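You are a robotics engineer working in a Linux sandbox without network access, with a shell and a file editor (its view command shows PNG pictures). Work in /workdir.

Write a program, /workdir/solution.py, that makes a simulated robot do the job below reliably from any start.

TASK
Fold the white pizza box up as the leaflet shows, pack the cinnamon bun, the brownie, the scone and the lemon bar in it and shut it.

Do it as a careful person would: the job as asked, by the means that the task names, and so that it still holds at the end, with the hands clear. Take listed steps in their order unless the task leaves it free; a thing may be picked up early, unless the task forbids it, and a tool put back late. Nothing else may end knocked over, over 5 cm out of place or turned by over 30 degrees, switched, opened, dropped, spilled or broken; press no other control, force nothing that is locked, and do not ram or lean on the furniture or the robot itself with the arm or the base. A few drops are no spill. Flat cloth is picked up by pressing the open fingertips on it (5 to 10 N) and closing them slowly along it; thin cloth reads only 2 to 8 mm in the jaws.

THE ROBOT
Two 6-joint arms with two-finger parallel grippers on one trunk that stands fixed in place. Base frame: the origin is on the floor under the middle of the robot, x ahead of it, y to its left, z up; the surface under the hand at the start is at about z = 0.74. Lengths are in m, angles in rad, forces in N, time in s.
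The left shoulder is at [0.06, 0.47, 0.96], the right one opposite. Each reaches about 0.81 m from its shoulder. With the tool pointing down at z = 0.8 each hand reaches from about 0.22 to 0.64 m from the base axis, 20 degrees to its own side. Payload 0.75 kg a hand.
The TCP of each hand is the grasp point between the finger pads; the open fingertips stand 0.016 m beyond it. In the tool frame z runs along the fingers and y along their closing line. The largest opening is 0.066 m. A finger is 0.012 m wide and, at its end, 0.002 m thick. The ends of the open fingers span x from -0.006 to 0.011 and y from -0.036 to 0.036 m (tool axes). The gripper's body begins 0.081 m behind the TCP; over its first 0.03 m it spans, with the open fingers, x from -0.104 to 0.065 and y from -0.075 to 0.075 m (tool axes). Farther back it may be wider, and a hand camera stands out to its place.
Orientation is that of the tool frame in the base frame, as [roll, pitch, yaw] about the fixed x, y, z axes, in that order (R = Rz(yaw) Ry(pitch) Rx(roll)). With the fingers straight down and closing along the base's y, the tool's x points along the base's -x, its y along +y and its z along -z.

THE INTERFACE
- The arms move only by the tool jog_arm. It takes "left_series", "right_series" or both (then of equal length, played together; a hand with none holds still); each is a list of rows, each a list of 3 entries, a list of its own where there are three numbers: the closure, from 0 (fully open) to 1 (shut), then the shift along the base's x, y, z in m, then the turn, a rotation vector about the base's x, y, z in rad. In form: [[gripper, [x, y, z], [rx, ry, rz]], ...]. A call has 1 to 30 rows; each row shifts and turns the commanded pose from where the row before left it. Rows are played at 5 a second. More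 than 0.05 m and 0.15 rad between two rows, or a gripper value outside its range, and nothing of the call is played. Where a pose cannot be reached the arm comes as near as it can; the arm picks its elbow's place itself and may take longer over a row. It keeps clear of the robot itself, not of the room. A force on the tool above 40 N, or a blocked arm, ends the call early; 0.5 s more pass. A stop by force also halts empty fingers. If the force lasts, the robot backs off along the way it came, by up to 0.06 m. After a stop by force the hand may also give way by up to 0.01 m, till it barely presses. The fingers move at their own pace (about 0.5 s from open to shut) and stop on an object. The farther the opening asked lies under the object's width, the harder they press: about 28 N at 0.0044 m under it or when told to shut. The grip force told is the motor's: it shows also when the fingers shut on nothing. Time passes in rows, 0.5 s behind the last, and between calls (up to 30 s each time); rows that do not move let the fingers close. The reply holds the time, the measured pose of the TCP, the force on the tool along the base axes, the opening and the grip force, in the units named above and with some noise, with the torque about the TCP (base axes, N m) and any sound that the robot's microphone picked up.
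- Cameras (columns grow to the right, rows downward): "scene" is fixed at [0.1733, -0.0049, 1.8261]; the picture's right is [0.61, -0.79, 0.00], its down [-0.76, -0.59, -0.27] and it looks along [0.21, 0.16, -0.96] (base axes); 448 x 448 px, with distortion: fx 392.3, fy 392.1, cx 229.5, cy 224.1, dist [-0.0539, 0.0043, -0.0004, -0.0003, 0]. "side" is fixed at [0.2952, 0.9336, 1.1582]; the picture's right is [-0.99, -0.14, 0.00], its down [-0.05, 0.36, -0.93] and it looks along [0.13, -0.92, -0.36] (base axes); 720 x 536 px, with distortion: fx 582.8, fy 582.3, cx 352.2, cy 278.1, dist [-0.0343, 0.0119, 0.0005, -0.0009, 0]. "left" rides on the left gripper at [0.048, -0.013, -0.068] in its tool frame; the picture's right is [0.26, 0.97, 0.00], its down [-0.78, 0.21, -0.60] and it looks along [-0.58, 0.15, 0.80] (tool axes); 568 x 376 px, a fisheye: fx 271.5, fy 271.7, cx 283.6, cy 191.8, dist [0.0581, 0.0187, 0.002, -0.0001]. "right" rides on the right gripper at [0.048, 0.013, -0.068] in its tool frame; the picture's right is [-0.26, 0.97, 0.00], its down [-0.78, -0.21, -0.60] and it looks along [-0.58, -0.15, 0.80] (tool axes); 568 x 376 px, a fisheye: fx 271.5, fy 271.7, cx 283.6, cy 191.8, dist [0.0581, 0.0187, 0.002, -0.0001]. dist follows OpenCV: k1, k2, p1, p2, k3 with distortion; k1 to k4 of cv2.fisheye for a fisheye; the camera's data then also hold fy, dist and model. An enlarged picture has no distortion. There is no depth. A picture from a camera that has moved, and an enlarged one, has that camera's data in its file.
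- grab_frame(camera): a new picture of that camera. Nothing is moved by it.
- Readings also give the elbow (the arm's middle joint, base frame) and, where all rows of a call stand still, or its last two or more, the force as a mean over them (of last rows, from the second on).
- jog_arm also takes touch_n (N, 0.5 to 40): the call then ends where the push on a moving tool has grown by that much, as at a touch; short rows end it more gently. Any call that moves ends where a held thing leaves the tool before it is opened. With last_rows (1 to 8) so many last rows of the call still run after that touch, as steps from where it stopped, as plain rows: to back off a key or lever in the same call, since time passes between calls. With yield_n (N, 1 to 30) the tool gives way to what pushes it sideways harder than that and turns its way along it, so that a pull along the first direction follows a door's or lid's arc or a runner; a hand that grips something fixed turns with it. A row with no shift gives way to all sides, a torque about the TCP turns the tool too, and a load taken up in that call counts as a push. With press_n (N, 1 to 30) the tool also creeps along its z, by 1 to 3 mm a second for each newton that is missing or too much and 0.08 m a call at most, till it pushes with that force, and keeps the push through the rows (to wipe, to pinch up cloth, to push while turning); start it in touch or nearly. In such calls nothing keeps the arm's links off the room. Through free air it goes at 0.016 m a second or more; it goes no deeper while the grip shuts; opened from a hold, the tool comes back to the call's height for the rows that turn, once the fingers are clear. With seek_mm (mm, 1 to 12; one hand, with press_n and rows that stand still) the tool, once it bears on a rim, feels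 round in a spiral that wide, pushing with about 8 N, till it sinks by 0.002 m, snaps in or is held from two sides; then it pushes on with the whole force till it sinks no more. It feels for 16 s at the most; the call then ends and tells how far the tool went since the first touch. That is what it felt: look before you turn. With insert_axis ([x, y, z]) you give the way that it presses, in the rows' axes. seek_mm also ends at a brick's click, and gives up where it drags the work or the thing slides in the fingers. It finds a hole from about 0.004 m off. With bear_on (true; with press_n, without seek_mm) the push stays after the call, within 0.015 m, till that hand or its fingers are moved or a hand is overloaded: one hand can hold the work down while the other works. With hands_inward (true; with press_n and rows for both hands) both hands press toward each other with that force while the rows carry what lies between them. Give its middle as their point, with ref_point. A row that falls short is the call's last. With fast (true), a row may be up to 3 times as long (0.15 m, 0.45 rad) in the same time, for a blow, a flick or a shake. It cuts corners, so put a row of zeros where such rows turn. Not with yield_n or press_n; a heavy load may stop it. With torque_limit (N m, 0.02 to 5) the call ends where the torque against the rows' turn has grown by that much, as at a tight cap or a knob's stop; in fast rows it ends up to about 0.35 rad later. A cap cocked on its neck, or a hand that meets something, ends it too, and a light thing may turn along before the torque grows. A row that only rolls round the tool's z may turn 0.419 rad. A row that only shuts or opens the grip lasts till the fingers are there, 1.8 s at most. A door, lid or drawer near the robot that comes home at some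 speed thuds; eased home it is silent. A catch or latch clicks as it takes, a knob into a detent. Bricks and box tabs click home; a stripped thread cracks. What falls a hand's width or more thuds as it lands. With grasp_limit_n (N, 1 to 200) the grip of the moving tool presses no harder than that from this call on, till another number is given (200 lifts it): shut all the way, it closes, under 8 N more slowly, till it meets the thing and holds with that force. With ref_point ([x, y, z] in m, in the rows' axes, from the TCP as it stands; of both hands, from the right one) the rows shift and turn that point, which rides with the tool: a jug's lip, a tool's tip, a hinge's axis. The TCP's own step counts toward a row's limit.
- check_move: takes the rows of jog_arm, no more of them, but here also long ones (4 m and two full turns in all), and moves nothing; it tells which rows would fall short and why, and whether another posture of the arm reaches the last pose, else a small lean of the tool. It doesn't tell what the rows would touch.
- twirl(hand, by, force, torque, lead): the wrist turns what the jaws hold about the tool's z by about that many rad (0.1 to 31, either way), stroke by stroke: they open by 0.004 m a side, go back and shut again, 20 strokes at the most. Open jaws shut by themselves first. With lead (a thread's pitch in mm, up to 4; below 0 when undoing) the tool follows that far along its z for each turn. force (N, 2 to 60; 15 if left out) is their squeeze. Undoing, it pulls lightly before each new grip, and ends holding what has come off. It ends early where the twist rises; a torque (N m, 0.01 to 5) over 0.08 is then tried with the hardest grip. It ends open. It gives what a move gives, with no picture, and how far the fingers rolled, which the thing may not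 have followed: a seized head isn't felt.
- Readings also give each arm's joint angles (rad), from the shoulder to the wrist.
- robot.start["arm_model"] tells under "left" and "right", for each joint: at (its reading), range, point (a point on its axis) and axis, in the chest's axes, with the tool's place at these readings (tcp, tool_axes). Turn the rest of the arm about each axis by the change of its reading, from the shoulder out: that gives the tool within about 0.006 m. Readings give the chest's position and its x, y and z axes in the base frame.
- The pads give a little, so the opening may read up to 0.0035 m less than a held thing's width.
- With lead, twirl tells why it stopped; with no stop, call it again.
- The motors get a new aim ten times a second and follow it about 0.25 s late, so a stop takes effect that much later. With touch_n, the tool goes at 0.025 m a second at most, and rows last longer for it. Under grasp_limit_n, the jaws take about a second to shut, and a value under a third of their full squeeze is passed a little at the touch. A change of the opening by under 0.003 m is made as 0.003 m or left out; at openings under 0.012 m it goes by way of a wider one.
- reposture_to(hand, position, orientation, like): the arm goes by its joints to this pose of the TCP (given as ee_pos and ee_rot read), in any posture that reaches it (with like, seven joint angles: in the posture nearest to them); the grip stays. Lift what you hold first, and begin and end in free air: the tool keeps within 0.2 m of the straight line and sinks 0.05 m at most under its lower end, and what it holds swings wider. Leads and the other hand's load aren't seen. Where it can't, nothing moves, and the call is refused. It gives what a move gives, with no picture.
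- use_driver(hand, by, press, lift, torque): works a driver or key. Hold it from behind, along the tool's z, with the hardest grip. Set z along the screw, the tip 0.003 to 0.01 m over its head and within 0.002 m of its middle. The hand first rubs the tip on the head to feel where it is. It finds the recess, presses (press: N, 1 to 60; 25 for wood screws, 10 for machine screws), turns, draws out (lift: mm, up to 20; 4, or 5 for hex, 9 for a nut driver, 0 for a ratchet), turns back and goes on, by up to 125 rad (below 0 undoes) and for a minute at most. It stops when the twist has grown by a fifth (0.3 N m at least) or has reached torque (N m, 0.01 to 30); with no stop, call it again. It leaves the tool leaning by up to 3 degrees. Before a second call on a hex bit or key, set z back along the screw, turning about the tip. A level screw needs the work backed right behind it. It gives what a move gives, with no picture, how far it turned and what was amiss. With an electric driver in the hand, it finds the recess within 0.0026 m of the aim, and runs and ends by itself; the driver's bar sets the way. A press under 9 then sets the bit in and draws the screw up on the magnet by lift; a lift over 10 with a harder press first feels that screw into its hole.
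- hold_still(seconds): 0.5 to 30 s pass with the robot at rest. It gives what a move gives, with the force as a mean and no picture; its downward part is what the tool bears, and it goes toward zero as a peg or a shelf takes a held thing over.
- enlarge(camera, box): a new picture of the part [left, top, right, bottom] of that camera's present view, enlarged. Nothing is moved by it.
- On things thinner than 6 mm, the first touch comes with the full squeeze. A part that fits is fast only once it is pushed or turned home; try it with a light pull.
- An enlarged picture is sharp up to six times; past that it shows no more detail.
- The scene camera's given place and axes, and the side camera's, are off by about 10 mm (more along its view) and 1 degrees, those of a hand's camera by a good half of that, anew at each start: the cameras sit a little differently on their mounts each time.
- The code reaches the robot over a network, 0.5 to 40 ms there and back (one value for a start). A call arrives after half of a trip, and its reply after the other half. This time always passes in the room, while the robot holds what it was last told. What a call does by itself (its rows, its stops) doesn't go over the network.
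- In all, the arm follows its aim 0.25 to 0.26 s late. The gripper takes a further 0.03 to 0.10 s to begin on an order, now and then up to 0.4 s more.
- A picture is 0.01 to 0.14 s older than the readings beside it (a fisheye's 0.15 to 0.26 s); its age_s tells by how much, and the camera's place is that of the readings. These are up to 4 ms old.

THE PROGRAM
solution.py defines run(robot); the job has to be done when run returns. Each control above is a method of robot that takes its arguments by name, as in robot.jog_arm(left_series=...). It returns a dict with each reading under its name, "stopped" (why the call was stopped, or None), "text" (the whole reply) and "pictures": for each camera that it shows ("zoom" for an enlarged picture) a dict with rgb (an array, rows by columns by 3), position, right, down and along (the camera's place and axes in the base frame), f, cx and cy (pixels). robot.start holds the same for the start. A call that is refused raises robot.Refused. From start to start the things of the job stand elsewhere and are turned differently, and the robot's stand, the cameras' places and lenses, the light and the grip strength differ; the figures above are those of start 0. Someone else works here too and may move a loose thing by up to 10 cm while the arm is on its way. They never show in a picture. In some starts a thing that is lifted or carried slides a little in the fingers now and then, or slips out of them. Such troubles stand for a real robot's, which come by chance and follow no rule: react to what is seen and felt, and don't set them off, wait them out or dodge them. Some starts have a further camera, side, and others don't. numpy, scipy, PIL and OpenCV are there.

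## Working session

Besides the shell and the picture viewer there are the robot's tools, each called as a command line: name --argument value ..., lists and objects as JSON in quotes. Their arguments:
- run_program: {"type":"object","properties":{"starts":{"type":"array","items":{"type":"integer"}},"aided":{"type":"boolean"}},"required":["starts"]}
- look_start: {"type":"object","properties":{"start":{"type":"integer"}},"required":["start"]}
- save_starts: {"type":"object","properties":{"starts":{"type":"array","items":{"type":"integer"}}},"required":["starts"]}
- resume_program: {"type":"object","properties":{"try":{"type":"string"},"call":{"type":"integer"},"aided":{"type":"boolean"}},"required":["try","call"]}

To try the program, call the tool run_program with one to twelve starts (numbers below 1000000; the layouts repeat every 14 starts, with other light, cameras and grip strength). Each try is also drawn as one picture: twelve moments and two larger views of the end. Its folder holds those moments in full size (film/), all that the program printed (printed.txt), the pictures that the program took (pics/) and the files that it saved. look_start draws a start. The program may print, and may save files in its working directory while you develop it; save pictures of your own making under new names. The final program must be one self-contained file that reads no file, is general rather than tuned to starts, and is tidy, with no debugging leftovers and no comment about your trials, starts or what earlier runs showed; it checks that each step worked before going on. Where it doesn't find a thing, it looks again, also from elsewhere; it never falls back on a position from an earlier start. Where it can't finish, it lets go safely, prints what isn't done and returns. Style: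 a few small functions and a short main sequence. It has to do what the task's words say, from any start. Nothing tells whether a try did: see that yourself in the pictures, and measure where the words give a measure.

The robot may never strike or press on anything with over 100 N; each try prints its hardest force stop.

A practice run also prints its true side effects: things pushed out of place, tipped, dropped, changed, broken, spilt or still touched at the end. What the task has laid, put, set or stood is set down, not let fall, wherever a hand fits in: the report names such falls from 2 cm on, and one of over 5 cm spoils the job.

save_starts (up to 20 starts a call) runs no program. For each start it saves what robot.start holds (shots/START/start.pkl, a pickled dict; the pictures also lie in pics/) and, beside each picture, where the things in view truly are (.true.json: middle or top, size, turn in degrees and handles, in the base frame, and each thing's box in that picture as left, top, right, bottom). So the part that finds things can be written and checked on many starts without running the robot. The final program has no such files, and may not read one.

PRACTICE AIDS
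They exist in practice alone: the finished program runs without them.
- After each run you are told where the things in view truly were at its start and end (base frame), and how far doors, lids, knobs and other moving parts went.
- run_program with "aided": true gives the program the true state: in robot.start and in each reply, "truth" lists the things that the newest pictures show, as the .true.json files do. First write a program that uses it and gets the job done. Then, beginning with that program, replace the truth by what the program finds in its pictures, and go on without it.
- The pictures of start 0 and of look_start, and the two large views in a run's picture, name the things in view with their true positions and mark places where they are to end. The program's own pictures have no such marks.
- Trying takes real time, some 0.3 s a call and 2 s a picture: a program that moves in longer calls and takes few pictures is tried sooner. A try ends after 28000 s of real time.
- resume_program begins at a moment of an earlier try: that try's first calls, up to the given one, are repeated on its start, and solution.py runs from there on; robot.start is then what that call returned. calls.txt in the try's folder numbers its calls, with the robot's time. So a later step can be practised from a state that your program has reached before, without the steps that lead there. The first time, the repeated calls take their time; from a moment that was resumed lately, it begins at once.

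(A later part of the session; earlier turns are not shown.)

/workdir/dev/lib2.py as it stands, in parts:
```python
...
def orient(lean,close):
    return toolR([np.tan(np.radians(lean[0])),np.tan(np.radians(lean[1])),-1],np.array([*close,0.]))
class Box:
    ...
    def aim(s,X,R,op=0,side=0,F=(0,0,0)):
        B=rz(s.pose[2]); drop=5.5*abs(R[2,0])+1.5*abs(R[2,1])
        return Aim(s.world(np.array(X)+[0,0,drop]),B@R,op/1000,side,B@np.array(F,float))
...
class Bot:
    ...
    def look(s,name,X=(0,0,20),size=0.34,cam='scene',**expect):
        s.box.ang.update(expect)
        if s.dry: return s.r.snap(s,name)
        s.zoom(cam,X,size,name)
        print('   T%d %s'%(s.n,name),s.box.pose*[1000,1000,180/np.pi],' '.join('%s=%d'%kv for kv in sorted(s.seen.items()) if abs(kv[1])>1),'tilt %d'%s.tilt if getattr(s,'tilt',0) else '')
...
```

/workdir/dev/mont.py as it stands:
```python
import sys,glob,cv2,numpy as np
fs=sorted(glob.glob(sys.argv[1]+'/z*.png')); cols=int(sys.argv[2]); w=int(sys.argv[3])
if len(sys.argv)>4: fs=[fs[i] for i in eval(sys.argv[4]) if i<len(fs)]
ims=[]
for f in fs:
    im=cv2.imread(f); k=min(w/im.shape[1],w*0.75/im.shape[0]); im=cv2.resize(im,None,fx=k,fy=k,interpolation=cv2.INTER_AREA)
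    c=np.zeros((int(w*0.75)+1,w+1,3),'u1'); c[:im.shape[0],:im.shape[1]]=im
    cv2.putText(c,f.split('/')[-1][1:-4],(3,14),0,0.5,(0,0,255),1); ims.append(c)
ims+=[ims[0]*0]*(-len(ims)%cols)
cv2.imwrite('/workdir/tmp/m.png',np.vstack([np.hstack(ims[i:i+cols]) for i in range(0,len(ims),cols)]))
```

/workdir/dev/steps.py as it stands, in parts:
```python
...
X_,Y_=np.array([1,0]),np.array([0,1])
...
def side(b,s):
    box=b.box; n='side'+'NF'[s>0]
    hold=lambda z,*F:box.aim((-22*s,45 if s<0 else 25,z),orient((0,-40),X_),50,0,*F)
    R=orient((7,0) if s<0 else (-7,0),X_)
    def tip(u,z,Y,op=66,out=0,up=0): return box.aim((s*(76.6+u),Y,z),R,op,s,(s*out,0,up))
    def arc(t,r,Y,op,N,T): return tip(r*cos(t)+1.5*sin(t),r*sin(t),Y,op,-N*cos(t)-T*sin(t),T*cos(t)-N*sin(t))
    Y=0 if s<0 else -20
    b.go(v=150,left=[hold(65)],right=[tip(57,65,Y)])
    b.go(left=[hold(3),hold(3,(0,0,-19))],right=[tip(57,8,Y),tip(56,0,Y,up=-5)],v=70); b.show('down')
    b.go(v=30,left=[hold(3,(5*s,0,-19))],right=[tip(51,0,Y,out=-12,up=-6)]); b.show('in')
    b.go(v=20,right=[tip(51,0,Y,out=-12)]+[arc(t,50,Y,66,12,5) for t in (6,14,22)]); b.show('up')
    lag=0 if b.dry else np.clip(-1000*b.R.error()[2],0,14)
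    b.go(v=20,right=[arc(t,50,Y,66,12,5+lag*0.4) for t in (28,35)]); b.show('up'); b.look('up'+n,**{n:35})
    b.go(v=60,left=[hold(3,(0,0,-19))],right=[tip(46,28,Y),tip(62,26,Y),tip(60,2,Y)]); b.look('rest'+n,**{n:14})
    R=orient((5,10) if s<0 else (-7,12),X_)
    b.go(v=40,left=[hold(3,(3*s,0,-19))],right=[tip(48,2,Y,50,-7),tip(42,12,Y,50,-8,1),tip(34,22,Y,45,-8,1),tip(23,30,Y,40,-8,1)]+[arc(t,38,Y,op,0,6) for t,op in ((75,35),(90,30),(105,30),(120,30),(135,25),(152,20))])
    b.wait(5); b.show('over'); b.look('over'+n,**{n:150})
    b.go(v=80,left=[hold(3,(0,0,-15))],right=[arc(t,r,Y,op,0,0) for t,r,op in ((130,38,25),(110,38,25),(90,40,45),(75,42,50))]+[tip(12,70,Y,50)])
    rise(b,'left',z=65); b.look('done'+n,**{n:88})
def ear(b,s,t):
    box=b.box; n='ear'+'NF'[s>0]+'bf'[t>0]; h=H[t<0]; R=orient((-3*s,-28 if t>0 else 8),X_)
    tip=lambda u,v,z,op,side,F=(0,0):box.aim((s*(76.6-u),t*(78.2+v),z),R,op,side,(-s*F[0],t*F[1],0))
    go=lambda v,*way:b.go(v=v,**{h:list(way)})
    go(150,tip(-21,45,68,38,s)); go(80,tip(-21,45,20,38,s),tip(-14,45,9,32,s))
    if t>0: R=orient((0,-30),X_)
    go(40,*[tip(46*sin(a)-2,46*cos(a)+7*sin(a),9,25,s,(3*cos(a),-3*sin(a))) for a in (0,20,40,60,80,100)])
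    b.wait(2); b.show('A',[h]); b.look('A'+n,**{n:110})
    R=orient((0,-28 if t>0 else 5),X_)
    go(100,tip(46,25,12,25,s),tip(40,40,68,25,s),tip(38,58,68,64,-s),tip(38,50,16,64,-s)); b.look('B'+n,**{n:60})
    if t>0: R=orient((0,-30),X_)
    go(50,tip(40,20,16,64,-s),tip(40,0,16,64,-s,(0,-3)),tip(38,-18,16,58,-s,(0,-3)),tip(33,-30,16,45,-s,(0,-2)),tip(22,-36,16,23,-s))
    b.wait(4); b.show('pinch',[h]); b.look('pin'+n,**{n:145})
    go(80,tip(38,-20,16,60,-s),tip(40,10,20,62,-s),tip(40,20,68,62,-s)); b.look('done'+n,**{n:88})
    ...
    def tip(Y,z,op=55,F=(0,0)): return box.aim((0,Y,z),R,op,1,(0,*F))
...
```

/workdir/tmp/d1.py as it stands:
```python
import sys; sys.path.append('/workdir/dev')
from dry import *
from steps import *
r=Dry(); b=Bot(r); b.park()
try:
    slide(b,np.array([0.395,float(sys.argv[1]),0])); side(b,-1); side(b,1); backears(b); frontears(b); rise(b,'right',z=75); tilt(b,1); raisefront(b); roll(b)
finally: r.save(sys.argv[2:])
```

resume_program --try "038_start1" --call 7 --aided true

```text
start 1: the program crashed; ended at 222 s after 127 calls; force stops 2, the hardest at 41 N; side effects: bun box inner is still touched; picture: runs/039_start1/film.png
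truly, at the start (base frame, m): white pizza box middle [0.39, 0.006, 0.741], turned 180.0 degrees; cinnamon bun middle [0.442, 0.301, 0.762], turned 17.0 degrees; white pizza box inside top [0.39, 0.004, 0.743], turned 180.0 degrees; brownie middle [0.356, 0.277, 0.761], turned 23.0 degrees; scone middle [0.328, 0.365, 0.763], turned 37.0 degrees; lemon bar middle [0.414, 0.39, 0.76], turned 102.0 degrees; white pizza box right side middle [0.287, 0.006, 0.741], turned to -0.0 degrees (shut 90.0, open 0.0); white pizza box right back ear middle [0.287, -0.101, 0.741], turned to 0.0 degrees (shut 90.0, open 0.0); white pizza box right front ear middle [0.288, 0.114, 0.741], turned to -0.0 degrees (shut 90.0, open 0.0); white pizza box back wall middle [0.389, -0.101, 0.741], turned to -0.0 degrees (shut 90.0, open 0.0); white pizza box front wall middle [0.39, 0.113, 0.741], turned to -0.0 degrees (shut 90.0, open 0.0); white pizza box wall top middle [0.39, 0.142, 0.741], turned to -0.0 degrees (shut 90.0, open 0.0); white pizza box right lid wing middle [0.298, -0.206, 0.741], turned to 0.0 degrees (shut 90.0, open 0.0); white pizza box left side middle [0.492, 0.006, 0.741], turned to -0.0 degrees (shut 90.0, open 0.0); white pizza box inner wall middle [0.39, 0.171, 0.741], turned to 0.0 degrees (shut 90.0, open 0.0); white pizza box lid middle [0.389, -0.203, 0.741], turned to 0.0 degrees (shut 90.0, open 0.0)
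truly, at the end (base frame, m): white pizza box middle [0.415, -0.117, 0.742], turned 169.0 degrees; cinnamon bun middle [0.442, 0.301, 0.762], turned 17.0 degrees; white pizza box inside top [0.415, -0.119, 0.743], turned 169.0 degrees; brownie middle [0.356, 0.277, 0.761], turned 23.0 degrees; scone middle [0.328, 0.365, 0.763], turned 37.0 degrees; lemon bar middle [0.414, 0.39, 0.76], turned 102.0 degrees; white pizza box inner wall middle [0.432, -0.031, 0.815], turned to 19.3 degrees (shut 90.0, open 0.0); white pizza box wall top middle [0.434, -0.016, 0.791], turned to 41.5 degrees (shut 90.0, open 0.0); white pizza box front wall middle [0.432, -0.026, 0.765], turned to 63.7 degrees (shut 90.0, open 0.0); white pizza box right front ear middle [0.378, -0.029, 0.772], turned to 86.0 degrees (shut 90.0, open 0.0); white pizza box left front ear middle [0.482, -0.048, 0.773], turned to 86.1 degrees (shut 90.0, open 0.0); white pizza box right side middle [0.335, -0.102, 0.767], turned to 79.1 degrees (shut 90.0, open 0.0); white pizza box left side middle [0.496, -0.132, 0.767], turned to 78.1 degrees (shut 90.0, open 0.0); white pizza box right back ear middle [0.347, -0.19, 0.772], turned to 78.0 degrees (shut 90.0, open 0.0); white pizza box left back ear middle [0.453, -0.209, 0.772], turned to 79.5 degrees (shut 90.0, open 0.0); white pizza box back wall middle [0.395, -0.223, 0.741], turned to -0.0 degrees (shut 90.0, open 0.0)
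truly, parts that move: white pizza box right side turns from 90 (shut) to 0 (open) degrees: -0 at the start, -0 to 136.1 on the way, 79.1 at the end; white pizza box right back ear turns from 90 (shut) to 0 (open) degrees: 0 at the start, -3.2 to 152.2 on the way, 78 at the end; white pizza box right front ear turns from 90 (shut) to 0 (open) degrees: -0 at the start, -3.2 to 149 on the way, 86 at the end; white pizza box back wall turns from 90 (shut) to 0 (open) degrees: -0 at the start, -2.2 to 0.1 on the way, -0 at the end; white pizza box front wall turns from 90 (shut) to 0 (open) degrees: -0 at the start, -0 to 95 on the way, 63.7 at the end; white pizza box wall top turns from 90 (shut) to 0 (open) degrees: -0 at the start, -0 to 67.5 on the way, 41.5 at the end; white pizza box right lid wing turns from 90 (shut) to 0 (open) degrees: 0 at the start, 0 to 0 on the way, 0 at the end; white pizza box left side turns from 90 (shut) to 0 (open) degrees: -0 at the start, -0 to 134.3 on the way, 78.1 at the end
eN=84 tilt 28
   T27 restfront [401.  -67.3  -8. ] earFb=86 earFf=85 earNb=84 earNf=85 front=9 rim=1 sideF=76 sideN=79 
90 190.7 | l err [-0.2 -3.   4.1] F [ 6 -6 -3] op 55.9 | r err [-1.3 -2.5  0.5] F [  4   6 -28] op 44.5
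   T28 90front [400.9 -67.4  -7.9] earFb=86 earFf=93 earNb=84 earNf=93 front=91 inner=4 rim=5 sideF=76 sideN=78 
   T29 51front [401.1 -67.4  -8. ] earFb=86 earFf=86 earNb=84 earNf=86 front=48 inner=1 rim=1 sideF=76 sideN=78 
MARK front call 109
horiz 200.2 | l err [ 1.7  4.9 -0.7] F [ 9 -9 -8] op 59.0 | r err [-1.1 -2.2  1.4] F [ -1  -2 -13] op 41.1
   T30 horiz [401.2 -67.4  -8. ] earFb=81 earFf=115 earNb=79 earNf=118 front=95 inner=14 rim=54 sideF=78 sideN=77 
down 205.9 | l err [ 0.7 -0.8  1. ] F [ 3 -1 -9] op 44.2 | r err [-1.4 -2.7  0.9] F [ -2  -3 -14] op 41.1
   T31 down [401.2 -67.7  -8. ] earFb=80 earFf=106 earNb=79 earNf=106 front=90 inner=11 rim=63 sideF=81 sideN=81 
down 206.8 | l err [ 0.1 -2.5 10.4] F [ 11 -10 -19] op 36.9 | r err [-0.6 -3.2  1. ] F [ -2  -4 -12] op 41.1
   T32 down [401.2 -67.7  -7.9] earFb=79 earFf=110 earNb=78 earNf=109 front=92 inner=28 rim=60 sideF=84 sideN=84 
down 207.8 | l err [ 0.1 -5.8 19.6] F [ 14 -13 -24] op 29.9 | r err [-0.6 -3.2  1. ] F [ -2  -3 -13] op 41.1
   T33 down [401.  -67.6  -7.9] earFb=79 earFf=109 earNb=78 earNf=109 front=91 inner=34 rim=59 sideF=85 sideN=85 
MARK wrapped call 121
  >> 209.2 stopped in row 4 (left hand): the force on the tool passed its limit at 40 N (the readings are from after the stop); the commanded pose is now the mea
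pinch 212.8 | l err [ 13.3 -13.9  43.9] F [ -4   5 -12] op 0.0 | r err [ 0.7 -1.   0.3] F [0 2 0] op 40.3
   T34 pinch [407.9 -81.3  -9.5] earFb=79 earFf=102 earNb=78 earNf=104 front=90 inner=20 rim=66 sideF=85 sideN=84 
light 215.7 | l err [ 10.8 -13.2  44.1] F [ 10  -9 -20] op 0.0 | r err [ 0.7 -1.   0.3] F [0 0 1] op 40.3
   T35 light [413.5 -89.  -10.3] earFb=79 earFf=103 earNb=78 earNf=104 front=91 inner=20 rim=67 sideF=85 sideN=85 
  >> 217.2 stopped in row 5 (left hand): the force on the tool passed its limit at 41 N (the readings are from after the stop); the commanded pose is now the mea
dn 218.7 | l err [ 0.  -0.1  0. ] F [-5  5 -2] op 0.0 | r err [0. 0. 0.] F [ 0  1 -1] op 40.3
   T36 dn [417.3 -95.1 -10.9] earFb=79 earFf=98 earNb=78 earNf=96 front=89 inner=20 rim=60 sideF=83 sideN=83 
   T37 rolled [ 415.1 -117.2  -10.6] earFb=79 earFf=86 earNb=78 earNf=86 front=63 inner=19 rim=41 sideF=78 sideN=79 
MARK rolled call 134
front is 64
```

```bash
cd /workdir; cut -c1-150 runs/039_start1/printed.txt | grep -v "^   T.* [AB]ear" | head -n 90
```

```text
down 18.4 | l err [-1.   1.5 -0.8] F [  0  -1 -24] op 49.9 | r err [-3.  -3.6 -0.1] F [  2   2 -13] op 66.0
in 19.7 | l err [-0.5  2.3 -0.8] F [ -7   0 -25] op 49.9 | r err [ 2.2 -2.8 -0.2] F [ 15   8 -10] op 66.0
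up 21.8 | l err [-0.7  2.  -0.6] F [ -7   1 -25] op 49.9 | r err [ 0.9 -3.1 -0.6] F [13  3  4] op 66.0
up 23.2 | l err [-0.3  1.9 -0.5] F [ -8   0 -24] op 49.9 | r err [ 1.7 -3.6  0.7] F [13  3  0] op 66.0
   T1 upsideN [ 399.9 -140.5   -0.9] sideN=35 
   T2 restsideN [ 400.  -140.7   -0.9] sideN=12 
over 34.8 | l err [ 0.7  1.  -0.5] F [  1  -7 -24] op 49.9 | r err [4.5 0.8 2. ] F [ 5  1 -6] op 29.9
   T3 oversideN [ 402.2 -140.9   -0.5] earNb=-3 earNf=-3 sideN=136 
   T4 donesideN [ 403.  -141.2   -0.6] earNb=-1 earNf=-1 sideN=78 
down 42.2 | l err [-0.6  1.8 -1.5] F [ -4   3 -25] op 49.9 | r err [-1.9 -1.1  1. ] F [  3   3 -11] op 65.5
in 43.3 | l err [-0.9  1.5 -1.8] F [  6   0 -13] op 50.2 | r err [-0.7 -2.7  0.3] F [-19  -4  -3] op 66.0
up 45.4 | l err [-0.4  1.7 -0. ] F [  4   1 -13] op 50.4 | r err [-3.6 -7.4 -6.7] F [-18  -2   4] op 66.0
up 46.7 | l err [-0.2  2.  -0.6] F [  3   2 -12] op 50.4 | r err [-25.1  12.8  -7. ] F [-5 -4  2] op 66.0
   T5 upsideF [ 396.7 -142.    -2.9] earNb=-1 earNf=-1 sideF=5 sideN=78 
   T6 restsideF [ 396.7 -142.    -2.9] earNb=-1 earNf=-1 sideF=5 sideN=78 
over 58.3 | l err [ 1.2  3.9 -1. ] F [  5  -3 -16] op 50.2 | r err [-4.6  0.5 -0. ] F [-6 -3 -1] op 30.4
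   T7 oversideF [ 389.5 -142.9   -5.7] earNb=-1 earNf=-1 sideF=134 sideN=78 
   T8 donesideF [ 387.  -142.5   -6.4] earNb=-1 earNf=-1 sideF=77 sideN=78 
MARK sides call 35
A 72.6 | r err [2.4 3.5 1.3] F [ 3  4 -1] op 25.5
pinch 82.4 | r err [ 4.  -2.   1.3] F [ 3  5 -1] op 26.8
   T11 pinearFb [ 387.3 -142.9   -6.3] earFb=150 earNb=-1 earNf=-1 sideF=82 sideN=78 
   T12 doneearFb [ 387.2 -142.9   -6.2] earFb=87 earNf=-1 sideF=77 sideN=78 
A 93.3 | r err [0.9 3.2 0.3] F [ 1  4 -2] op 25.0
pinch 103.3 | r err [-0.3  1.4 -0.4] F [ 2  3 -1] op 25.5
   T15 pinearNb [ 387.4 -143.2   -6.1] earFb=87 earNb=152 earNf=-1 sideF=77 sideN=86 
   T16 doneearNb [ 387.4 -142.9   -6.2] earFb=87 earNb=87 earNf=-1 sideF=77 sideN=77 
MARK backears call 63
shift 114.2 | l err [-2.5  2.2  0.3] F [-5  4  3] op 40.0 | r err [ 1.  -0.3  0.8] F [  0  -1 -14] op 45.8
   T17 shift [396.5 -77.9  -6.2] earFb=86 earNb=87 sideF=77 sideN=77 
A 126.1 | l err [-3.1 -6.9  4.7] F [ 6 -5 -2] op 25.2
pinch 136.1 | l err [4.  3.1 2.6] F [ 9 -6 -2] op 26.8
   T20 pinearFf [397.2 -77.1  -6.2] earFb=86 earFf=149 earNb=86 sideF=83 sideN=77 
   T21 doneearFf [397.2 -76.9  -6.2] earFb=86 earFf=86 earNb=86 sideF=76 sideN=77 
MARK ear1 call 81
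A 147.2 | l err [-3.4 -6.2  3.4] F [ 3 -5 -2] op 25.0
pinch 157.0 | l err [ 0.8  1.8 -0.3] F [ 4 -6 -1] op 27.3
   T24 pinearNf [397.4 -76.9  -6.2] earFb=86 earFf=86 earNb=86 earNf=149 sideF=76 sideN=86 
   T25 doneearNf [397.6 -76.7  -6.2] earFb=86 earFf=86 earNb=86 earNf=86 sideF=76 sideN=76 
MARK ear-1 call 93
grip 167.3 | l err [-2.6  3.1  0. ] F [  6  -5 -24] op 49.1 | r err [3.9 3.3 1.6] F [ 2  3 -1] op 2.3
tilt 171.9 | l err [-2.4  3.4 -0.1] F [  5  -6 -24] op 49.1 | r err [ 4.7 -3.5 -2.1] F [0 4 4] op 2.6
   T26 tiltfront [400.6 -62.5  -5.8] back=-2 earFb=86 earFf=85 earNb=85 earNf=85 front=24 rim=4 sideF=76 sideN=84 tilt 28
   T27 restfront [401.  -67.3  -8. ] earFb=86 earFf=85 earNb=84 earNf=85 front=9 rim=1 sideF=76 sideN=79 
90 190.7 | l err [-0.2 -3.   4.1] F [ 6 -6 -3] op 55.9 | r err [-1.3 -2.5  0.5] F [  4   6 -28] op 44.5
   T28 90front [400.9 -67.4  -7.9] earFb=86 earFf=93 earNb=84 earNf=93 front=91 inner=4 rim=5 sideF=76 sideN=78 
   T29 51front [401.1 -67.4  -8. ] earFb=86 earFf=86 earNb=84 earNf=86 front=48 inner=1 rim=1 sideF=76 sideN=78 
MARK front call 109
horiz 200.2 | l err [ 1.7  4.9 -0.7] F [ 9 -9 -8] op 59.0 | r err [-1.1 -2.2  1.4] F [ -1  -2 -13] op 41.1
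   T30 horiz [401.2 -67.4  -8. ] earFb=81 earFf=115 earNb=79 earNf=118 front=95 inner=14 rim=54 sideF=78 sideN=77 
down 205.9 | l err [ 0.7 -0.8  1. ] F [ 3 -1 -9] op 44.2 | r err [-1.4 -2.7  0.9] F [ -2  -3 -14] op 41.1
   T31 down [401.2 -67.7  -8. ] earFb=80 earFf=106 earNb=79 earNf=106 front=90 inner=11 rim=63 sideF=81 sideN=81 
down 206.8 | l err [ 0.1 -2.5 10.4] F [ 11 -10 -19] op 36.9 | r err [-0.6 -3.2  1. ] F [ -2  -4 -12] op 41.1
   T32 down [401.2 -67.7  -7.9] earFb=79 earFf=110 earNb=78 earNf=109 front=92 inner=28 rim=60 sideF=84 sideN=84 
down 207.8 | l err [ 0.1 -5.8 19.6] F [ 14 -13 -24] op 29.9 | r err [-0.6 -3.2  1. ] F [ -2  -3 -13] op 41.1
   T33 down [401.  -67.6  -7.9] earFb=79 earFf=109 earNb=78 earNf=109 front=91 inner=34 rim=59 sideF=85 sideN=85 
MARK wrapped call 121
  >> 209.2 stopped in row 4 (left hand): the force on the tool passed its limit at 40 N (the readings are from after the stop); the commanded pose is 
pinch 212.8 | l err [ 13.3 -13.9  43.9] F [ -4   5 -12] op 0.0 | r err [ 0.7 -1.   0.3] F [0 2 0] op 40.3
   T34 pinch [407.9 -81.3  -9.5] earFb=79 earFf=102 earNb=78 earNf=104 front=90 inner=20 rim=66 sideF=85 sideN=84 
light 215.7 | l err [ 10.8 -13.2  44.1] F [ 10  -9 -20] op 0.0 | r err [ 0.7 -1.   0.3] F [0 0 1] op 40.3
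   T35 light [413.5 -89.  -10.3] earFb=79 earFf=103 earNb=78 earNf=104 front=91 inner=20 rim=67 sideF=85 sideN=85 
  >> 217.2 stopped in row 5 (left hand): the force on the tool passed its limit at 41 N (the readings are from after the stop); the commanded pose is 
dn 218.7 | l err [ 0.  -0.1  0. ] F [-5  5 -2] op 0.0 | r err [0. 0. 0.] F [ 0  1 -1] op 40.3
   T36 dn [417.3 -95.1 -10.9] earFb=79 earFf=98 earNb=78 earNf=96 front=89 inner=20 rim=60 sideF=83 sideN=83 
   T37 rolled [ 415.1 -117.2  -10.6] earFb=79 earFf=86 earNb=78 earNf=86 front=63 inner=19 rim=41 sideF=78 sideN=79 
MARK rolled call 134
front is 64
```

```bash
cd /workdir; python3 - <<'E'
s=open('dev/steps.py').read()
s=s.replace("(120,30),(135,30))])","(120,30),(135,25),(152,20))])")
s=s.replace("b.look('over'+n,**{n:130})","b.look('over'+n,**{n:150})")
s=s.replace("for t,r,op in ((110,38,35),(85,40,45),(65,42,50))]+[tip(18,70,Y,50)])","for t,r,op in ((130,38,25),(110,38,25),(90,40,45),(75,42,50))]+[tip(12,70,Y,50)])")
s=s.replace("b.look('done'+n,**{n:78})","b.look('done'+n,**{n:88})")
s=s.replace("tip(25,-36,16,27,-s))","tip(22,-36,16,23,-s))")
open('dev/steps.py','w').write(s)
E
python3 tmp/d1.py -0.155 | cut -c1-190 | head -n 24
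```

```text
slid       9s  | l el1.34 p0.61 r0.1..1.7 r el1.55 p0.56 r0.1..2.3 | l: r:
upsideN   15s 25:fish/table 8:rail/platform 26:d405/rail | l el0.83 p0.78 r1.0..1.1 r el1.97 p0.57 r2.0..2.7 | l:0:f+/floor,0:f-/floor r:0:f-/sideN
restsideN  17s 25:fish/table 5:rail/platform 29:d405/rail | l el0.83 p0.78 r1.1..1.1 r el1.97 p0.57 r2.7..2.7 | l:0:f+/floor,0:f-/floor r:7:f+/floor
oversideN  26s 25:fish/table 8:rail/platform 21:d405/fish | l el0.83 p0.78 r1.1..1.1 r el1.93 p0.38 r2.3..2.6 | l:0:f+/floor,0:f-/floor r:0:f-/sideN,8:f+/sideN
donesideN  28s 25:fish/table 17:d405/rail | l el0.83 p0.78 r1.1..1.1 r el1.94 p0.53 r2.3..2.3 | l: r:
upsideF   34s 25:fish/table 16:d405/house | l el0.87 p0.68 r1.0..1.1 r el1.08 p0.72 r2.1..2.3 | l:0:f+/floor,0:f-/floor,2:f-/earNf,3:f-/sideN r:0:f+/sideF
restsideF  36s 25:fish/table 29:d405/rail | l el0.94 p0.68 r1.1..1.1 r el1.07 p1.20 r2.1..2.1 | l:0:f+/floor,0:f-/floor,2:f-/earNf,3:f-/sideN r:7:f-/floor
oversideF  44s 25:fish/table 26:d405/rail | l el0.94 p0.68 r1.1..1.1 r el1.19 p0.87 r1.9..2.0 | l:0:f+/floor,0:f-/floor,2:f-/earNf,3:f-/sideN,8:f+/sideF r:0:f+/sideF,8:f-/sideF
donesideF  47s 25:fish/table 22:d405/rail | l el0.94 p0.68 r1.0..1.1 r el1.44 p0.90 r1.9..2.0 | l: r:
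AearFb    54s 25:fish/table 23:d405/f- | l el0.85 p0.74 r1.0..1.1 r el1.44 p0.71 r1.8..2.0 | l:0:f+/floor,0:f-/floor r:0:f+/earFb,6:f+/back,6:f+/floor,7:f-/back,7:f-/floor
BearFb    56s 25:fish/table | l el0.85 p0.74 r1.1..1.1 r el1.73 p0.67 r1.9..2.0 | l:0:f+/floor,0:f-/floor r:
pinearFb  63s 25:fish/table | l el0.85 p0.74 r1.1..1.1 r el1.56 p0.77 r1.9..2.1 | l:0:f+/floor,0:f-/floor r:0:f+/sideF,0:f-/earFb
doneearFb  64s 25:fish/table | l el0.85 p0.74 r1.1..1.1 r el1.58 p0.80 r2.0..2.1 | l:0:f+/floor,0:f-/floor r:
AearNb    70s 25:fish/table | l el0.85 p0.74 r1.1..1.1 r el1.81 p0.37 r1.9..2.0 | l:0:f+/floor,0:f-/floor r:0:f-/earNb,6:f-/back,6:f-/floor,7:f+/back,7:f+/floor
BearNb    73s 25:fish/table | l el0.85 p0.74 r1.1..1.1 r el2.04 p0.49 r2.0..2.0 | l:0:f+/floor,0:f-/floor r:
pinearNb  79s 25:fish/table | l el0.85 p0.74 r1.1..1.1 r el2.04 p0.50 r2.0..2.2 | l:0:f+/floor,0:f-/floor r:0:f+/earNb,0:f-/sideN
doneearNb  80s 25:fish/table | l el0.85 p0.74 r1.1..1.1 r el2.07 p0.55 r2.1..2.2 | l:0:f+/floor,0:f-/floor r:
shift     87s 25:fish/table | l el0.85 p0.74 r1.0..1.1 r el1.71 p0.52 r1.5..2.1 | l: r:0:f+/floor,0:f-/floor
AearFf    94s  | l el1.13 p0.72 r1.0..1.4 r el1.71 p0.54 r1.8..1.8 | l:6:f+/floor,6:f+/front,6:f-/floor,6:f-/front,7:f+/earFf r:0:f+/floor,0:f-/floor
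BearFf    97s  | l el1.26 p0.73 r1.2..1.3 r el1.71 p0.54 r1.8..1.8 | l: r:0:f+/floor,0:f-/floor
pinearFf 103s  | l el0.89 p0.84 r1.1..1.3 r el1.71 p0.54 r1.8..1.8 | l:0:f+/sideF,0:f-/earFf,3:f+/earFf r:0:f+/floor,0:f-/floor
doneearFf 104s  | l el0.93 p0.86 r1.1..1.2 r el1.71 p0.54 r1.8..1.8 | l: r:0:f+/floor,0:f-/floor
AearNf   111s  | l el1.34 p0.44 r1.2..1.5 r el1.71 p0.54 r1.8..1.8 | l:6:f+/floor,6:f+/front,6:f-/floor,6:f-/front,7:f-/earNf r:0:f+/floor,0:f-/floor
BearNf   113s  | l el1.52 p0.52 r1.2..1.4 r el1.71 p0.54 r1.8..1.8 | l: r:0:f+/floor,0:f-/floor
```

```bash
cd /workdir; python3 - <<'E'
s=open('dev/steps.py').read()
s=s.replace("box.aim((-22*s,45 if s<0 else 25,z),orient((0,-40),X_),50,0,*F)","box.aim((22 if s<0 else -17,45 if s<0 else 30,z),orient((0,-40),X_),50 if s<0 else 44,0,*F)")
open('dev/steps.py','w').write(s)
E
cat > tmp/p.sh <<'E'
#!/bin/bash
# latest run's printout, short
d=$(ls -d /workdir/runs/* | tail -n ${2:-1} | head -n 1); echo $d
grep -v "^   T.* [AB]ear" $d/printed.txt | sed -e 's/  */ /g' | cut -c1-150 | grep -E "${1:-.}"
E
chmod +x tmp/p.sh
```

```text
(no output)
```

resume_program --try "038_start1" --call 7 --aided true

```text
start 1: the program crashed; ended at 224 s after 127 calls; force stops 0; side effects: none; picture: runs/040_start1/film.png
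truly, at the start (base frame, m): white pizza box middle [0.39, 0.006, 0.741], turned 180.0 degrees; cinnamon bun middle [0.442, 0.301, 0.762], turned 17.0 degrees; white pizza box inside top [0.39, 0.004, 0.743], turned 180.0 degrees; brownie middle [0.356, 0.277, 0.761], turned 23.0 degrees; scone middle [0.328, 0.365, 0.763], turned 37.0 degrees; lemon bar middle [0.414, 0.39, 0.76], turned 102.0 degrees; white pizza box right side middle [0.287, 0.006, 0.741], turned to -0.0 degrees (shut 90.0, open 0.0); white pizza box right back ear middle [0.287, -0.101, 0.741], turned to 0.0 degrees (shut 90.0, open 0.0); white pizza box right front ear middle [0.288, 0.114, 0.741], turned to -0.0 degrees (shut 90.0, open 0.0); white pizza box back wall middle [0.389, -0.101, 0.741], turned to -0.0 degrees (shut 90.0, open 0.0); white pizza box front wall middle [0.39, 0.113, 0.741], turned to -0.0 degrees (shut 90.0, open 0.0); white pizza box wall top middle [0.39, 0.142, 0.741], turned to -0.0 degrees (shut 90.0, open 0.0); white pizza box right lid wing middle [0.298, -0.206, 0.741], turned to 0.0 degrees (shut 90.0, open 0.0); white pizza box left side middle [0.492, 0.006, 0.741], turned to -0.0 degrees (shut 90.0, open 0.0); white pizza box inner wall middle [0.39, 0.171, 0.741], turned to 0.0 degrees (shut 90.0, open 0.0); white pizza box lid middle [0.389, -0.203, 0.741], turned to 0.0 degrees (shut 90.0, open 0.0)
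truly, at the end (base frame, m): white pizza box middle [0.405, -0.077, 0.742], turned 168.0 degrees; cinnamon bun middle [0.442, 0.301, 0.762], turned 17.0 degrees; white pizza box inside top [0.405, -0.078, 0.743], turned 168.0 degrees; brownie middle [0.356, 0.277, 0.761], turned 23.0 degrees; scone middle [0.328, 0.365, 0.763], turned 37.0 degrees; lemon bar middle [0.414, 0.39, 0.76], turned 102.0 degrees; white pizza box inner wall middle [0.425, 0.012, 0.803], turned to 38.3 degrees (shut 90.0, open 0.0); white pizza box wall top middle [0.429, 0.033, 0.785], turned to 53.2 degrees (shut 90.0, open 0.0); white pizza box front wall middle [0.426, 0.018, 0.762], turned to 52.2 degrees (shut 90.0, open 0.0); white pizza box right front ear middle [0.375, 0.011, 0.768], turned to 88.9 degrees (shut 90.0, open 0.0); white pizza box left front ear middle [0.471, -0.01, 0.77], turned to 88.5 degrees (shut 90.0, open 0.0); white pizza box right side middle [0.329, -0.06, 0.767], turned to 87.4 degrees (shut 90.0, open 0.0); white pizza box right back ear middle [0.337, -0.151, 0.768], turned to 71.2 degrees (shut 90.0, open 0.0); white pizza box left back ear middle [0.437, -0.168, 0.77], turned to 81.3 degrees (shut 90.0, open 0.0); white pizza box left side middle [0.482, -0.094, 0.767], turned to 84.2 degrees (shut 90.0, open 0.0); white pizza box back wall middle [0.382, -0.182, 0.741], turned to -0.0 degrees (shut 90.0, open 0.0)
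truly, parts that move: white pizza box right side turns from 90 (shut) to 0 (open) degrees: -0 at the start, -0 to 150.6 on the way, 87.4 at the end; white pizza box right back ear turns from 90 (shut) to 0 (open) degrees: 0 at the start, -43.3 to 153.2 on the way, 71.2 at the end; white pizza box right front ear turns from 90 (shut) to 0 (open) degrees: -0 at the start, -43.4 to 153.8 on the way, 88.9 at the end; white pizza box back wall turns from 90 (shut) to 0 (open) degrees: -0 at the start, -2.1 to 0.1 on the way, -0 at the end; white pizza box front wall turns from 90 (shut) to 0 (open) degrees: -0 at the start, -0 to 91.2 on the way, 52.2 at the end; white pizza box wall top turns from 90 (shut) to 0 (open) degrees: -0 at the start, -0 to 95.3 on the way, 53.2 at the end; white pizza box right lid wing turns from 90 (shut) to 0 (open) degrees: 0 at the start, 0 to 0 on the way, 0 at the end; white pizza box left side turns from 90 (shut) to 0 (open) degrees: -0 at the start, -0 to 144.9 on the way, 84.2 at the end
 -1.1 -0.5] F [ 1  2 -3] op 2.3
tilt 173.9 | l err [-2.4  4.1 -0.3] F [  5  -5 -24] op 49.4 | r err [ 2.1 -5.6 -4.2] F [ 1 10  2] op 2.6
   T26 tiltfront [397.1 -64.5  -7.1] back=-2 earFb=87 earFf=87 earNb=82 earNf=88 front=27 rim=1 sideF=81 sideN=85 tilt 28
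   T27 restfront [397.  -71.5  -9.7] earFb=87 earFf=87 earNb=82 earNf=88 front=11 rim=1 sideF=81 sideN=84 
90 192.7 | l err [-0.2 -2.8  5.3] F [ 7 -7 -3] op 53.6 | r err [-3.  -3.5 -0.2] F [  2   5 -27] op 45.0
   T28 90front [397.  -71.5  -9.7] earFb=87 earFf=92 earNb=82 earNf=93 front=90 inner=4 rim=6 sideF=81 sideN=84 
   T29 51front [397.1 -71.6  -9.7] earFb=87 earFf=88 earNb=82 earNf=88 front=48 inner=1 rim=1 sideF=81 sideN=84 
MARK front call 109
horiz 202.6 | l err [ 0.7  5.2 -5.7] F [ 7 -8 -5] op 59.5 | r err [-4.6 -1.4  1.2] F [  0  -2 -14] op 39.8
   T30 horiz [397.5 -71.8  -9.4] earFb=82 earFf=98 earNb=78 earNf=98 front=91 inner=19 rim=61 sideF=84 sideN=84 
down 208.4 | l err [-0.1  3.8 -2.6] F [ 4 -2 -8] op 44.7 | r err [-5.2 -2.1  0.7] F [ -1  -4 -13] op 39.8
   T31 down [397.4 -71.9  -9.5] earFb=82 earFf=92 earNb=78 earNf=92 front=79 inner=19 rim=75 sideF=85 sideN=85 
down 209.3 | l err [0.4 1.4 0.7] F [  5  -4 -10] op 37.4 | r err [-5.2 -1.9  0.8] F [  0  -4 -14] op 39.8
   T32 down [397.4 -71.7  -9.4] earFb=81 earFf=94 earNb=76 earNf=94 front=82 inner=28 rim=85 sideF=91 sideN=91 
  >> 210.9 stopped in row 2 (left hand): the held thing left the tool; the commanded pose is now the measured one
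down 210.9 | l err [0. 0. 0.] F [ 4 -2 -2] op 26.3 | r err [0. 0. 0.] F [ 0  1 -2] op 39.8
   T33 down [397.5 -71.8  -9.5] earFb=81 earFf=89 earNb=76 earNf=89 front=88 inner=50 rim=95 sideF=89 sideN=91 
MARK wrapped call 121
pinch 215.0 | l err [ 6.5 -3.9 16.9] F [-7  7  0] op 16.4 | r err [0.7 0.1 0.5] F [ 1  1 -1] op 39.8
   T34 pinch [400.9 -76.9 -10.7] earFb=81 earFf=89 earNb=75 earNf=89 front=88 inner=67 rim=93 sideF=90 sideN=90 
light 217.4 | l err [ 5.7 -4.  17.3] F [ 7 -5 -2] op 16.9 | r err [ 1.6 -0.4  0.5] F [ 0  0 -1] op 39.8
   T35 light [403.9 -78.6 -11.8] earFb=81 earFf=89 earNb=75 earNf=89 front=88 inner=67 rim=93 sideF=89 sideN=90 
dn 220.8 | l err [ 4.9 -5.6 16.9] F [  6  -5 -20] op 19.5 | r err [ 1.6 -0.4  0.5] F [0 1 0] op 39.8
   T36 dn [404.2 -79.6 -12.4] earFb=81 earFf=89 earNb=75 earNf=89 front=88 inner=67 rim=93 sideF=89 sideN=89 
   T37 rolled [405.1 -76.6 -12.4] earFb=81 earFf=88 earNb=71 earNf=88 front=52 inner=38 rim=53 sideF=84 sideN=87 
MARK rolled call 134
front is 52
```

```bash
cd /workdir; tmp/p.sh "T[0-9]|MARK|>>|horiz|down 2|pinch 2|is "
```

```text
/workdir/runs/040_start1
 T1 upsideN [ 399.9 -140.5 -0.9] sideN=34 
 T2 restsideN [ 399.8 -140.6 -0.9] sideN=11 
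 T3 oversideN [ 401.7 -140.2 -0.5] earNb=-43 earNf=-43 sideN=150 
 T4 donesideN [ 402.1 -140.5 -0.6] earNb=-19 earNf=-19 sideN=86 
 T5 upsideF [ 395. -141. -3.4] earNb=-19 earNf=-19 sideF=27 sideN=86 
 T6 restsideF [ 394.7 -141. -3.6] earNb=-19 earNf=-19 sideF=7 sideN=86 
 T7 oversideF [ 388.8 -142.6 -6.1] earFb=-23 earFf=-23 earNb=-19 earNf=-19 sideF=144 sideN=86 
 T8 donesideF [ 384.6 -142.8 -7.8] earFb=-8 earFf=-8 earNb=-19 earNf=-19 sideF=83 sideN=86 
MARK sides call 35
 T11 pinearFb [ 384.9 -142.9 -7.8] earFb=153 earFf=-8 earNb=-19 earNf=-19 sideF=88 sideN=86 
 T12 doneearFb [ 384.8 -142.9 -7.8] earFb=88 earFf=-8 earNf=-19 sideF=82 sideN=86 
 T15 pinearNb [ 385.1 -143.1 -7.6] earFb=88 earFf=-8 earNb=153 earNf=-19 sideF=82 sideN=89 
 T16 doneearNb [ 384.9 -142.9 -7.7] earFb=88 earFf=-8 earNb=88 earNf=-19 sideF=82 sideN=84 
MARK backears call 63
 T17 shift [393. -79. -7.7] earFb=88 earFf=-8 earNb=88 earNf=-19 sideF=82 sideN=84 
 T20 pinearFf [393.7 -78.4 -7.7] earFb=87 earFf=153 earNb=88 earNf=-19 sideF=86 sideN=84 
 T21 doneearFf [393.7 -78.3 -7.7] earFb=87 earFf=88 earNb=88 earNf=-19 sideF=81 sideN=84 
MARK ear1 call 81
 T24 pinearNf [394. -78.2 -7.6] earFb=87 earFf=88 earNb=86 earNf=153 sideF=81 sideN=89 
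 T25 doneearNf [393.9 -78.3 -7.6] earFb=87 earFf=88 earNb=86 earNf=88 sideF=81 sideN=83 
MARK ear-1 call 93
 T26 tiltfront [397.1 -64.5 -7.1] back=-2 earFb=87 earFf=87 earNb=82 earNf=88 front=27 rim=1 sideF=81 sideN=85 tilt 28
 T27 restfront [397. -71.5 -9.7] earFb=87 earFf=87 earNb=82 earNf=88 front=11 rim=1 sideF=81 sideN=84 
 T28 90front [397. -71.5 -9.7] earFb=87 earFf=92 earNb=82 earNf=93 front=90 inner=4 rim=6 sideF=81 sideN=84 
 T29 51front [397.1 -71.6 -9.7] earFb=87 earFf=88 earNb=82 earNf=88 front=48 inner=1 rim=1 sideF=81 sideN=84 
MARK front call 109
horiz 202.6 | l err [ 0.7 5.2 -5.7] F [ 7 -8 -5] op 59.5 | r err [-4.6 -1.4 1.2] F [ 0 -2 -14] op 39.8
 T30 horiz [397.5 -71.8 -9.4] earFb=82 earFf=98 earNb=78 earNf=98 front=91 inner=19 rim=61 sideF=84 sideN=84 
down 208.4 | l err [-0.1 3.8 -2.6] F [ 4 -2 -8] op 44.7 | r err [-5.2 -2.1 0.7] F [ -1 -4 -13] op 39.8
 T31 down [397.4 -71.9 -9.5] earFb=82 earFf=92 earNb=78 earNf=92 front=79 inner=19 rim=75 sideF=85 sideN=85 
down 209.3 | l err [0.4 1.4 0.7] F [ 5 -4 -10] op 37.4 | r err [-5.2 -1.9 0.8] F [ 0 -4 -14] op 39.8
 T32 down [397.4 -71.7 -9.4] earFb=81 earFf=94 earNb=76 earNf=94 front=82 inner=28 rim=85 sideF=91 sideN=91 
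 >> 210.9 stopped in row 2 (left hand): the held thing left the tool; the commanded pose is now the measured one
down 210.9 | l err [0. 0. 0.] F [ 4 -2 -2] op 26.3 | r err [0. 0. 0.] F [ 0 1 -2] op 39.8
 T33 down [397.5 -71.8 -9.5] earFb=81 earFf=89 earNb=76 earNf=89 front=88 inner=50 rim=95 sideF=89 sideN=91 
MARK wrapped call 121
pinch 215.0 | l err [ 6.5 -3.9 16.9] F [-7 7 0] op 16.4 | r err [0.7 0.1 0.5] F [ 1 1 -1] op 39.8
 T34 pinch [400.9 -76.9 -10.7] earFb=81 earFf=89 earNb=75 earNf=89 front=88 inner=67 rim=93 sideF=90 sideN=90 
 T35 light [403.9 -78.6 -11.8] earFb=81 earFf=89 earNb=75 earNf=89 front=88 inner=67 rim=93 sideF=89 sideN=90 
 T36 dn [404.2 -79.6 -12.4] earFb=81 earFf=89 earNb=75 earNf=89 front=88 inner=67 rim=93 sideF=89 sideN=89 
 T37 rolled [405.1 -76.6 -12.4] earFb=81 earFf=88 earNb=71 earNf=88 front=52 inner=38 rim=53 sideF=84 sideN=87 
MARK rolled call 134
front is 52
```

```bash
cd /workdir; ls runs/040_start1/film runs/040_start1/pics | head -n 30 | tr '\n' ' '; python3 - <<'E'
import cv2,glob,numpy as np
fs=sorted(glob.glob('runs/040_start1/pics/*side*'))
print(fs[-5:])
E
python3 dev/mont.py runs/040_start1 2 700 "[24,25,29,36]"
```

```text
runs/040_start1/film: 00_14s.png 01_35s.png 02_46s.png 03_65s.png 04_76s.png 05_95s.png 06_107s.png 07_127s.png 08_146s.png 09_171s.png 10_196s.png 11_224s.png  runs/040_start1/pics: 011_zoom.json 011_zoom.png 018_zoom.json 018_zoom.png 021_zoom.json 021_zoom.png 025_zoom.json 025_zoom.png 028_zoom.json 028_zoom.png 036_zoom.json 036_zoom.png 038_zoom.json 038_zoom.png 043_zoom.json []
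```

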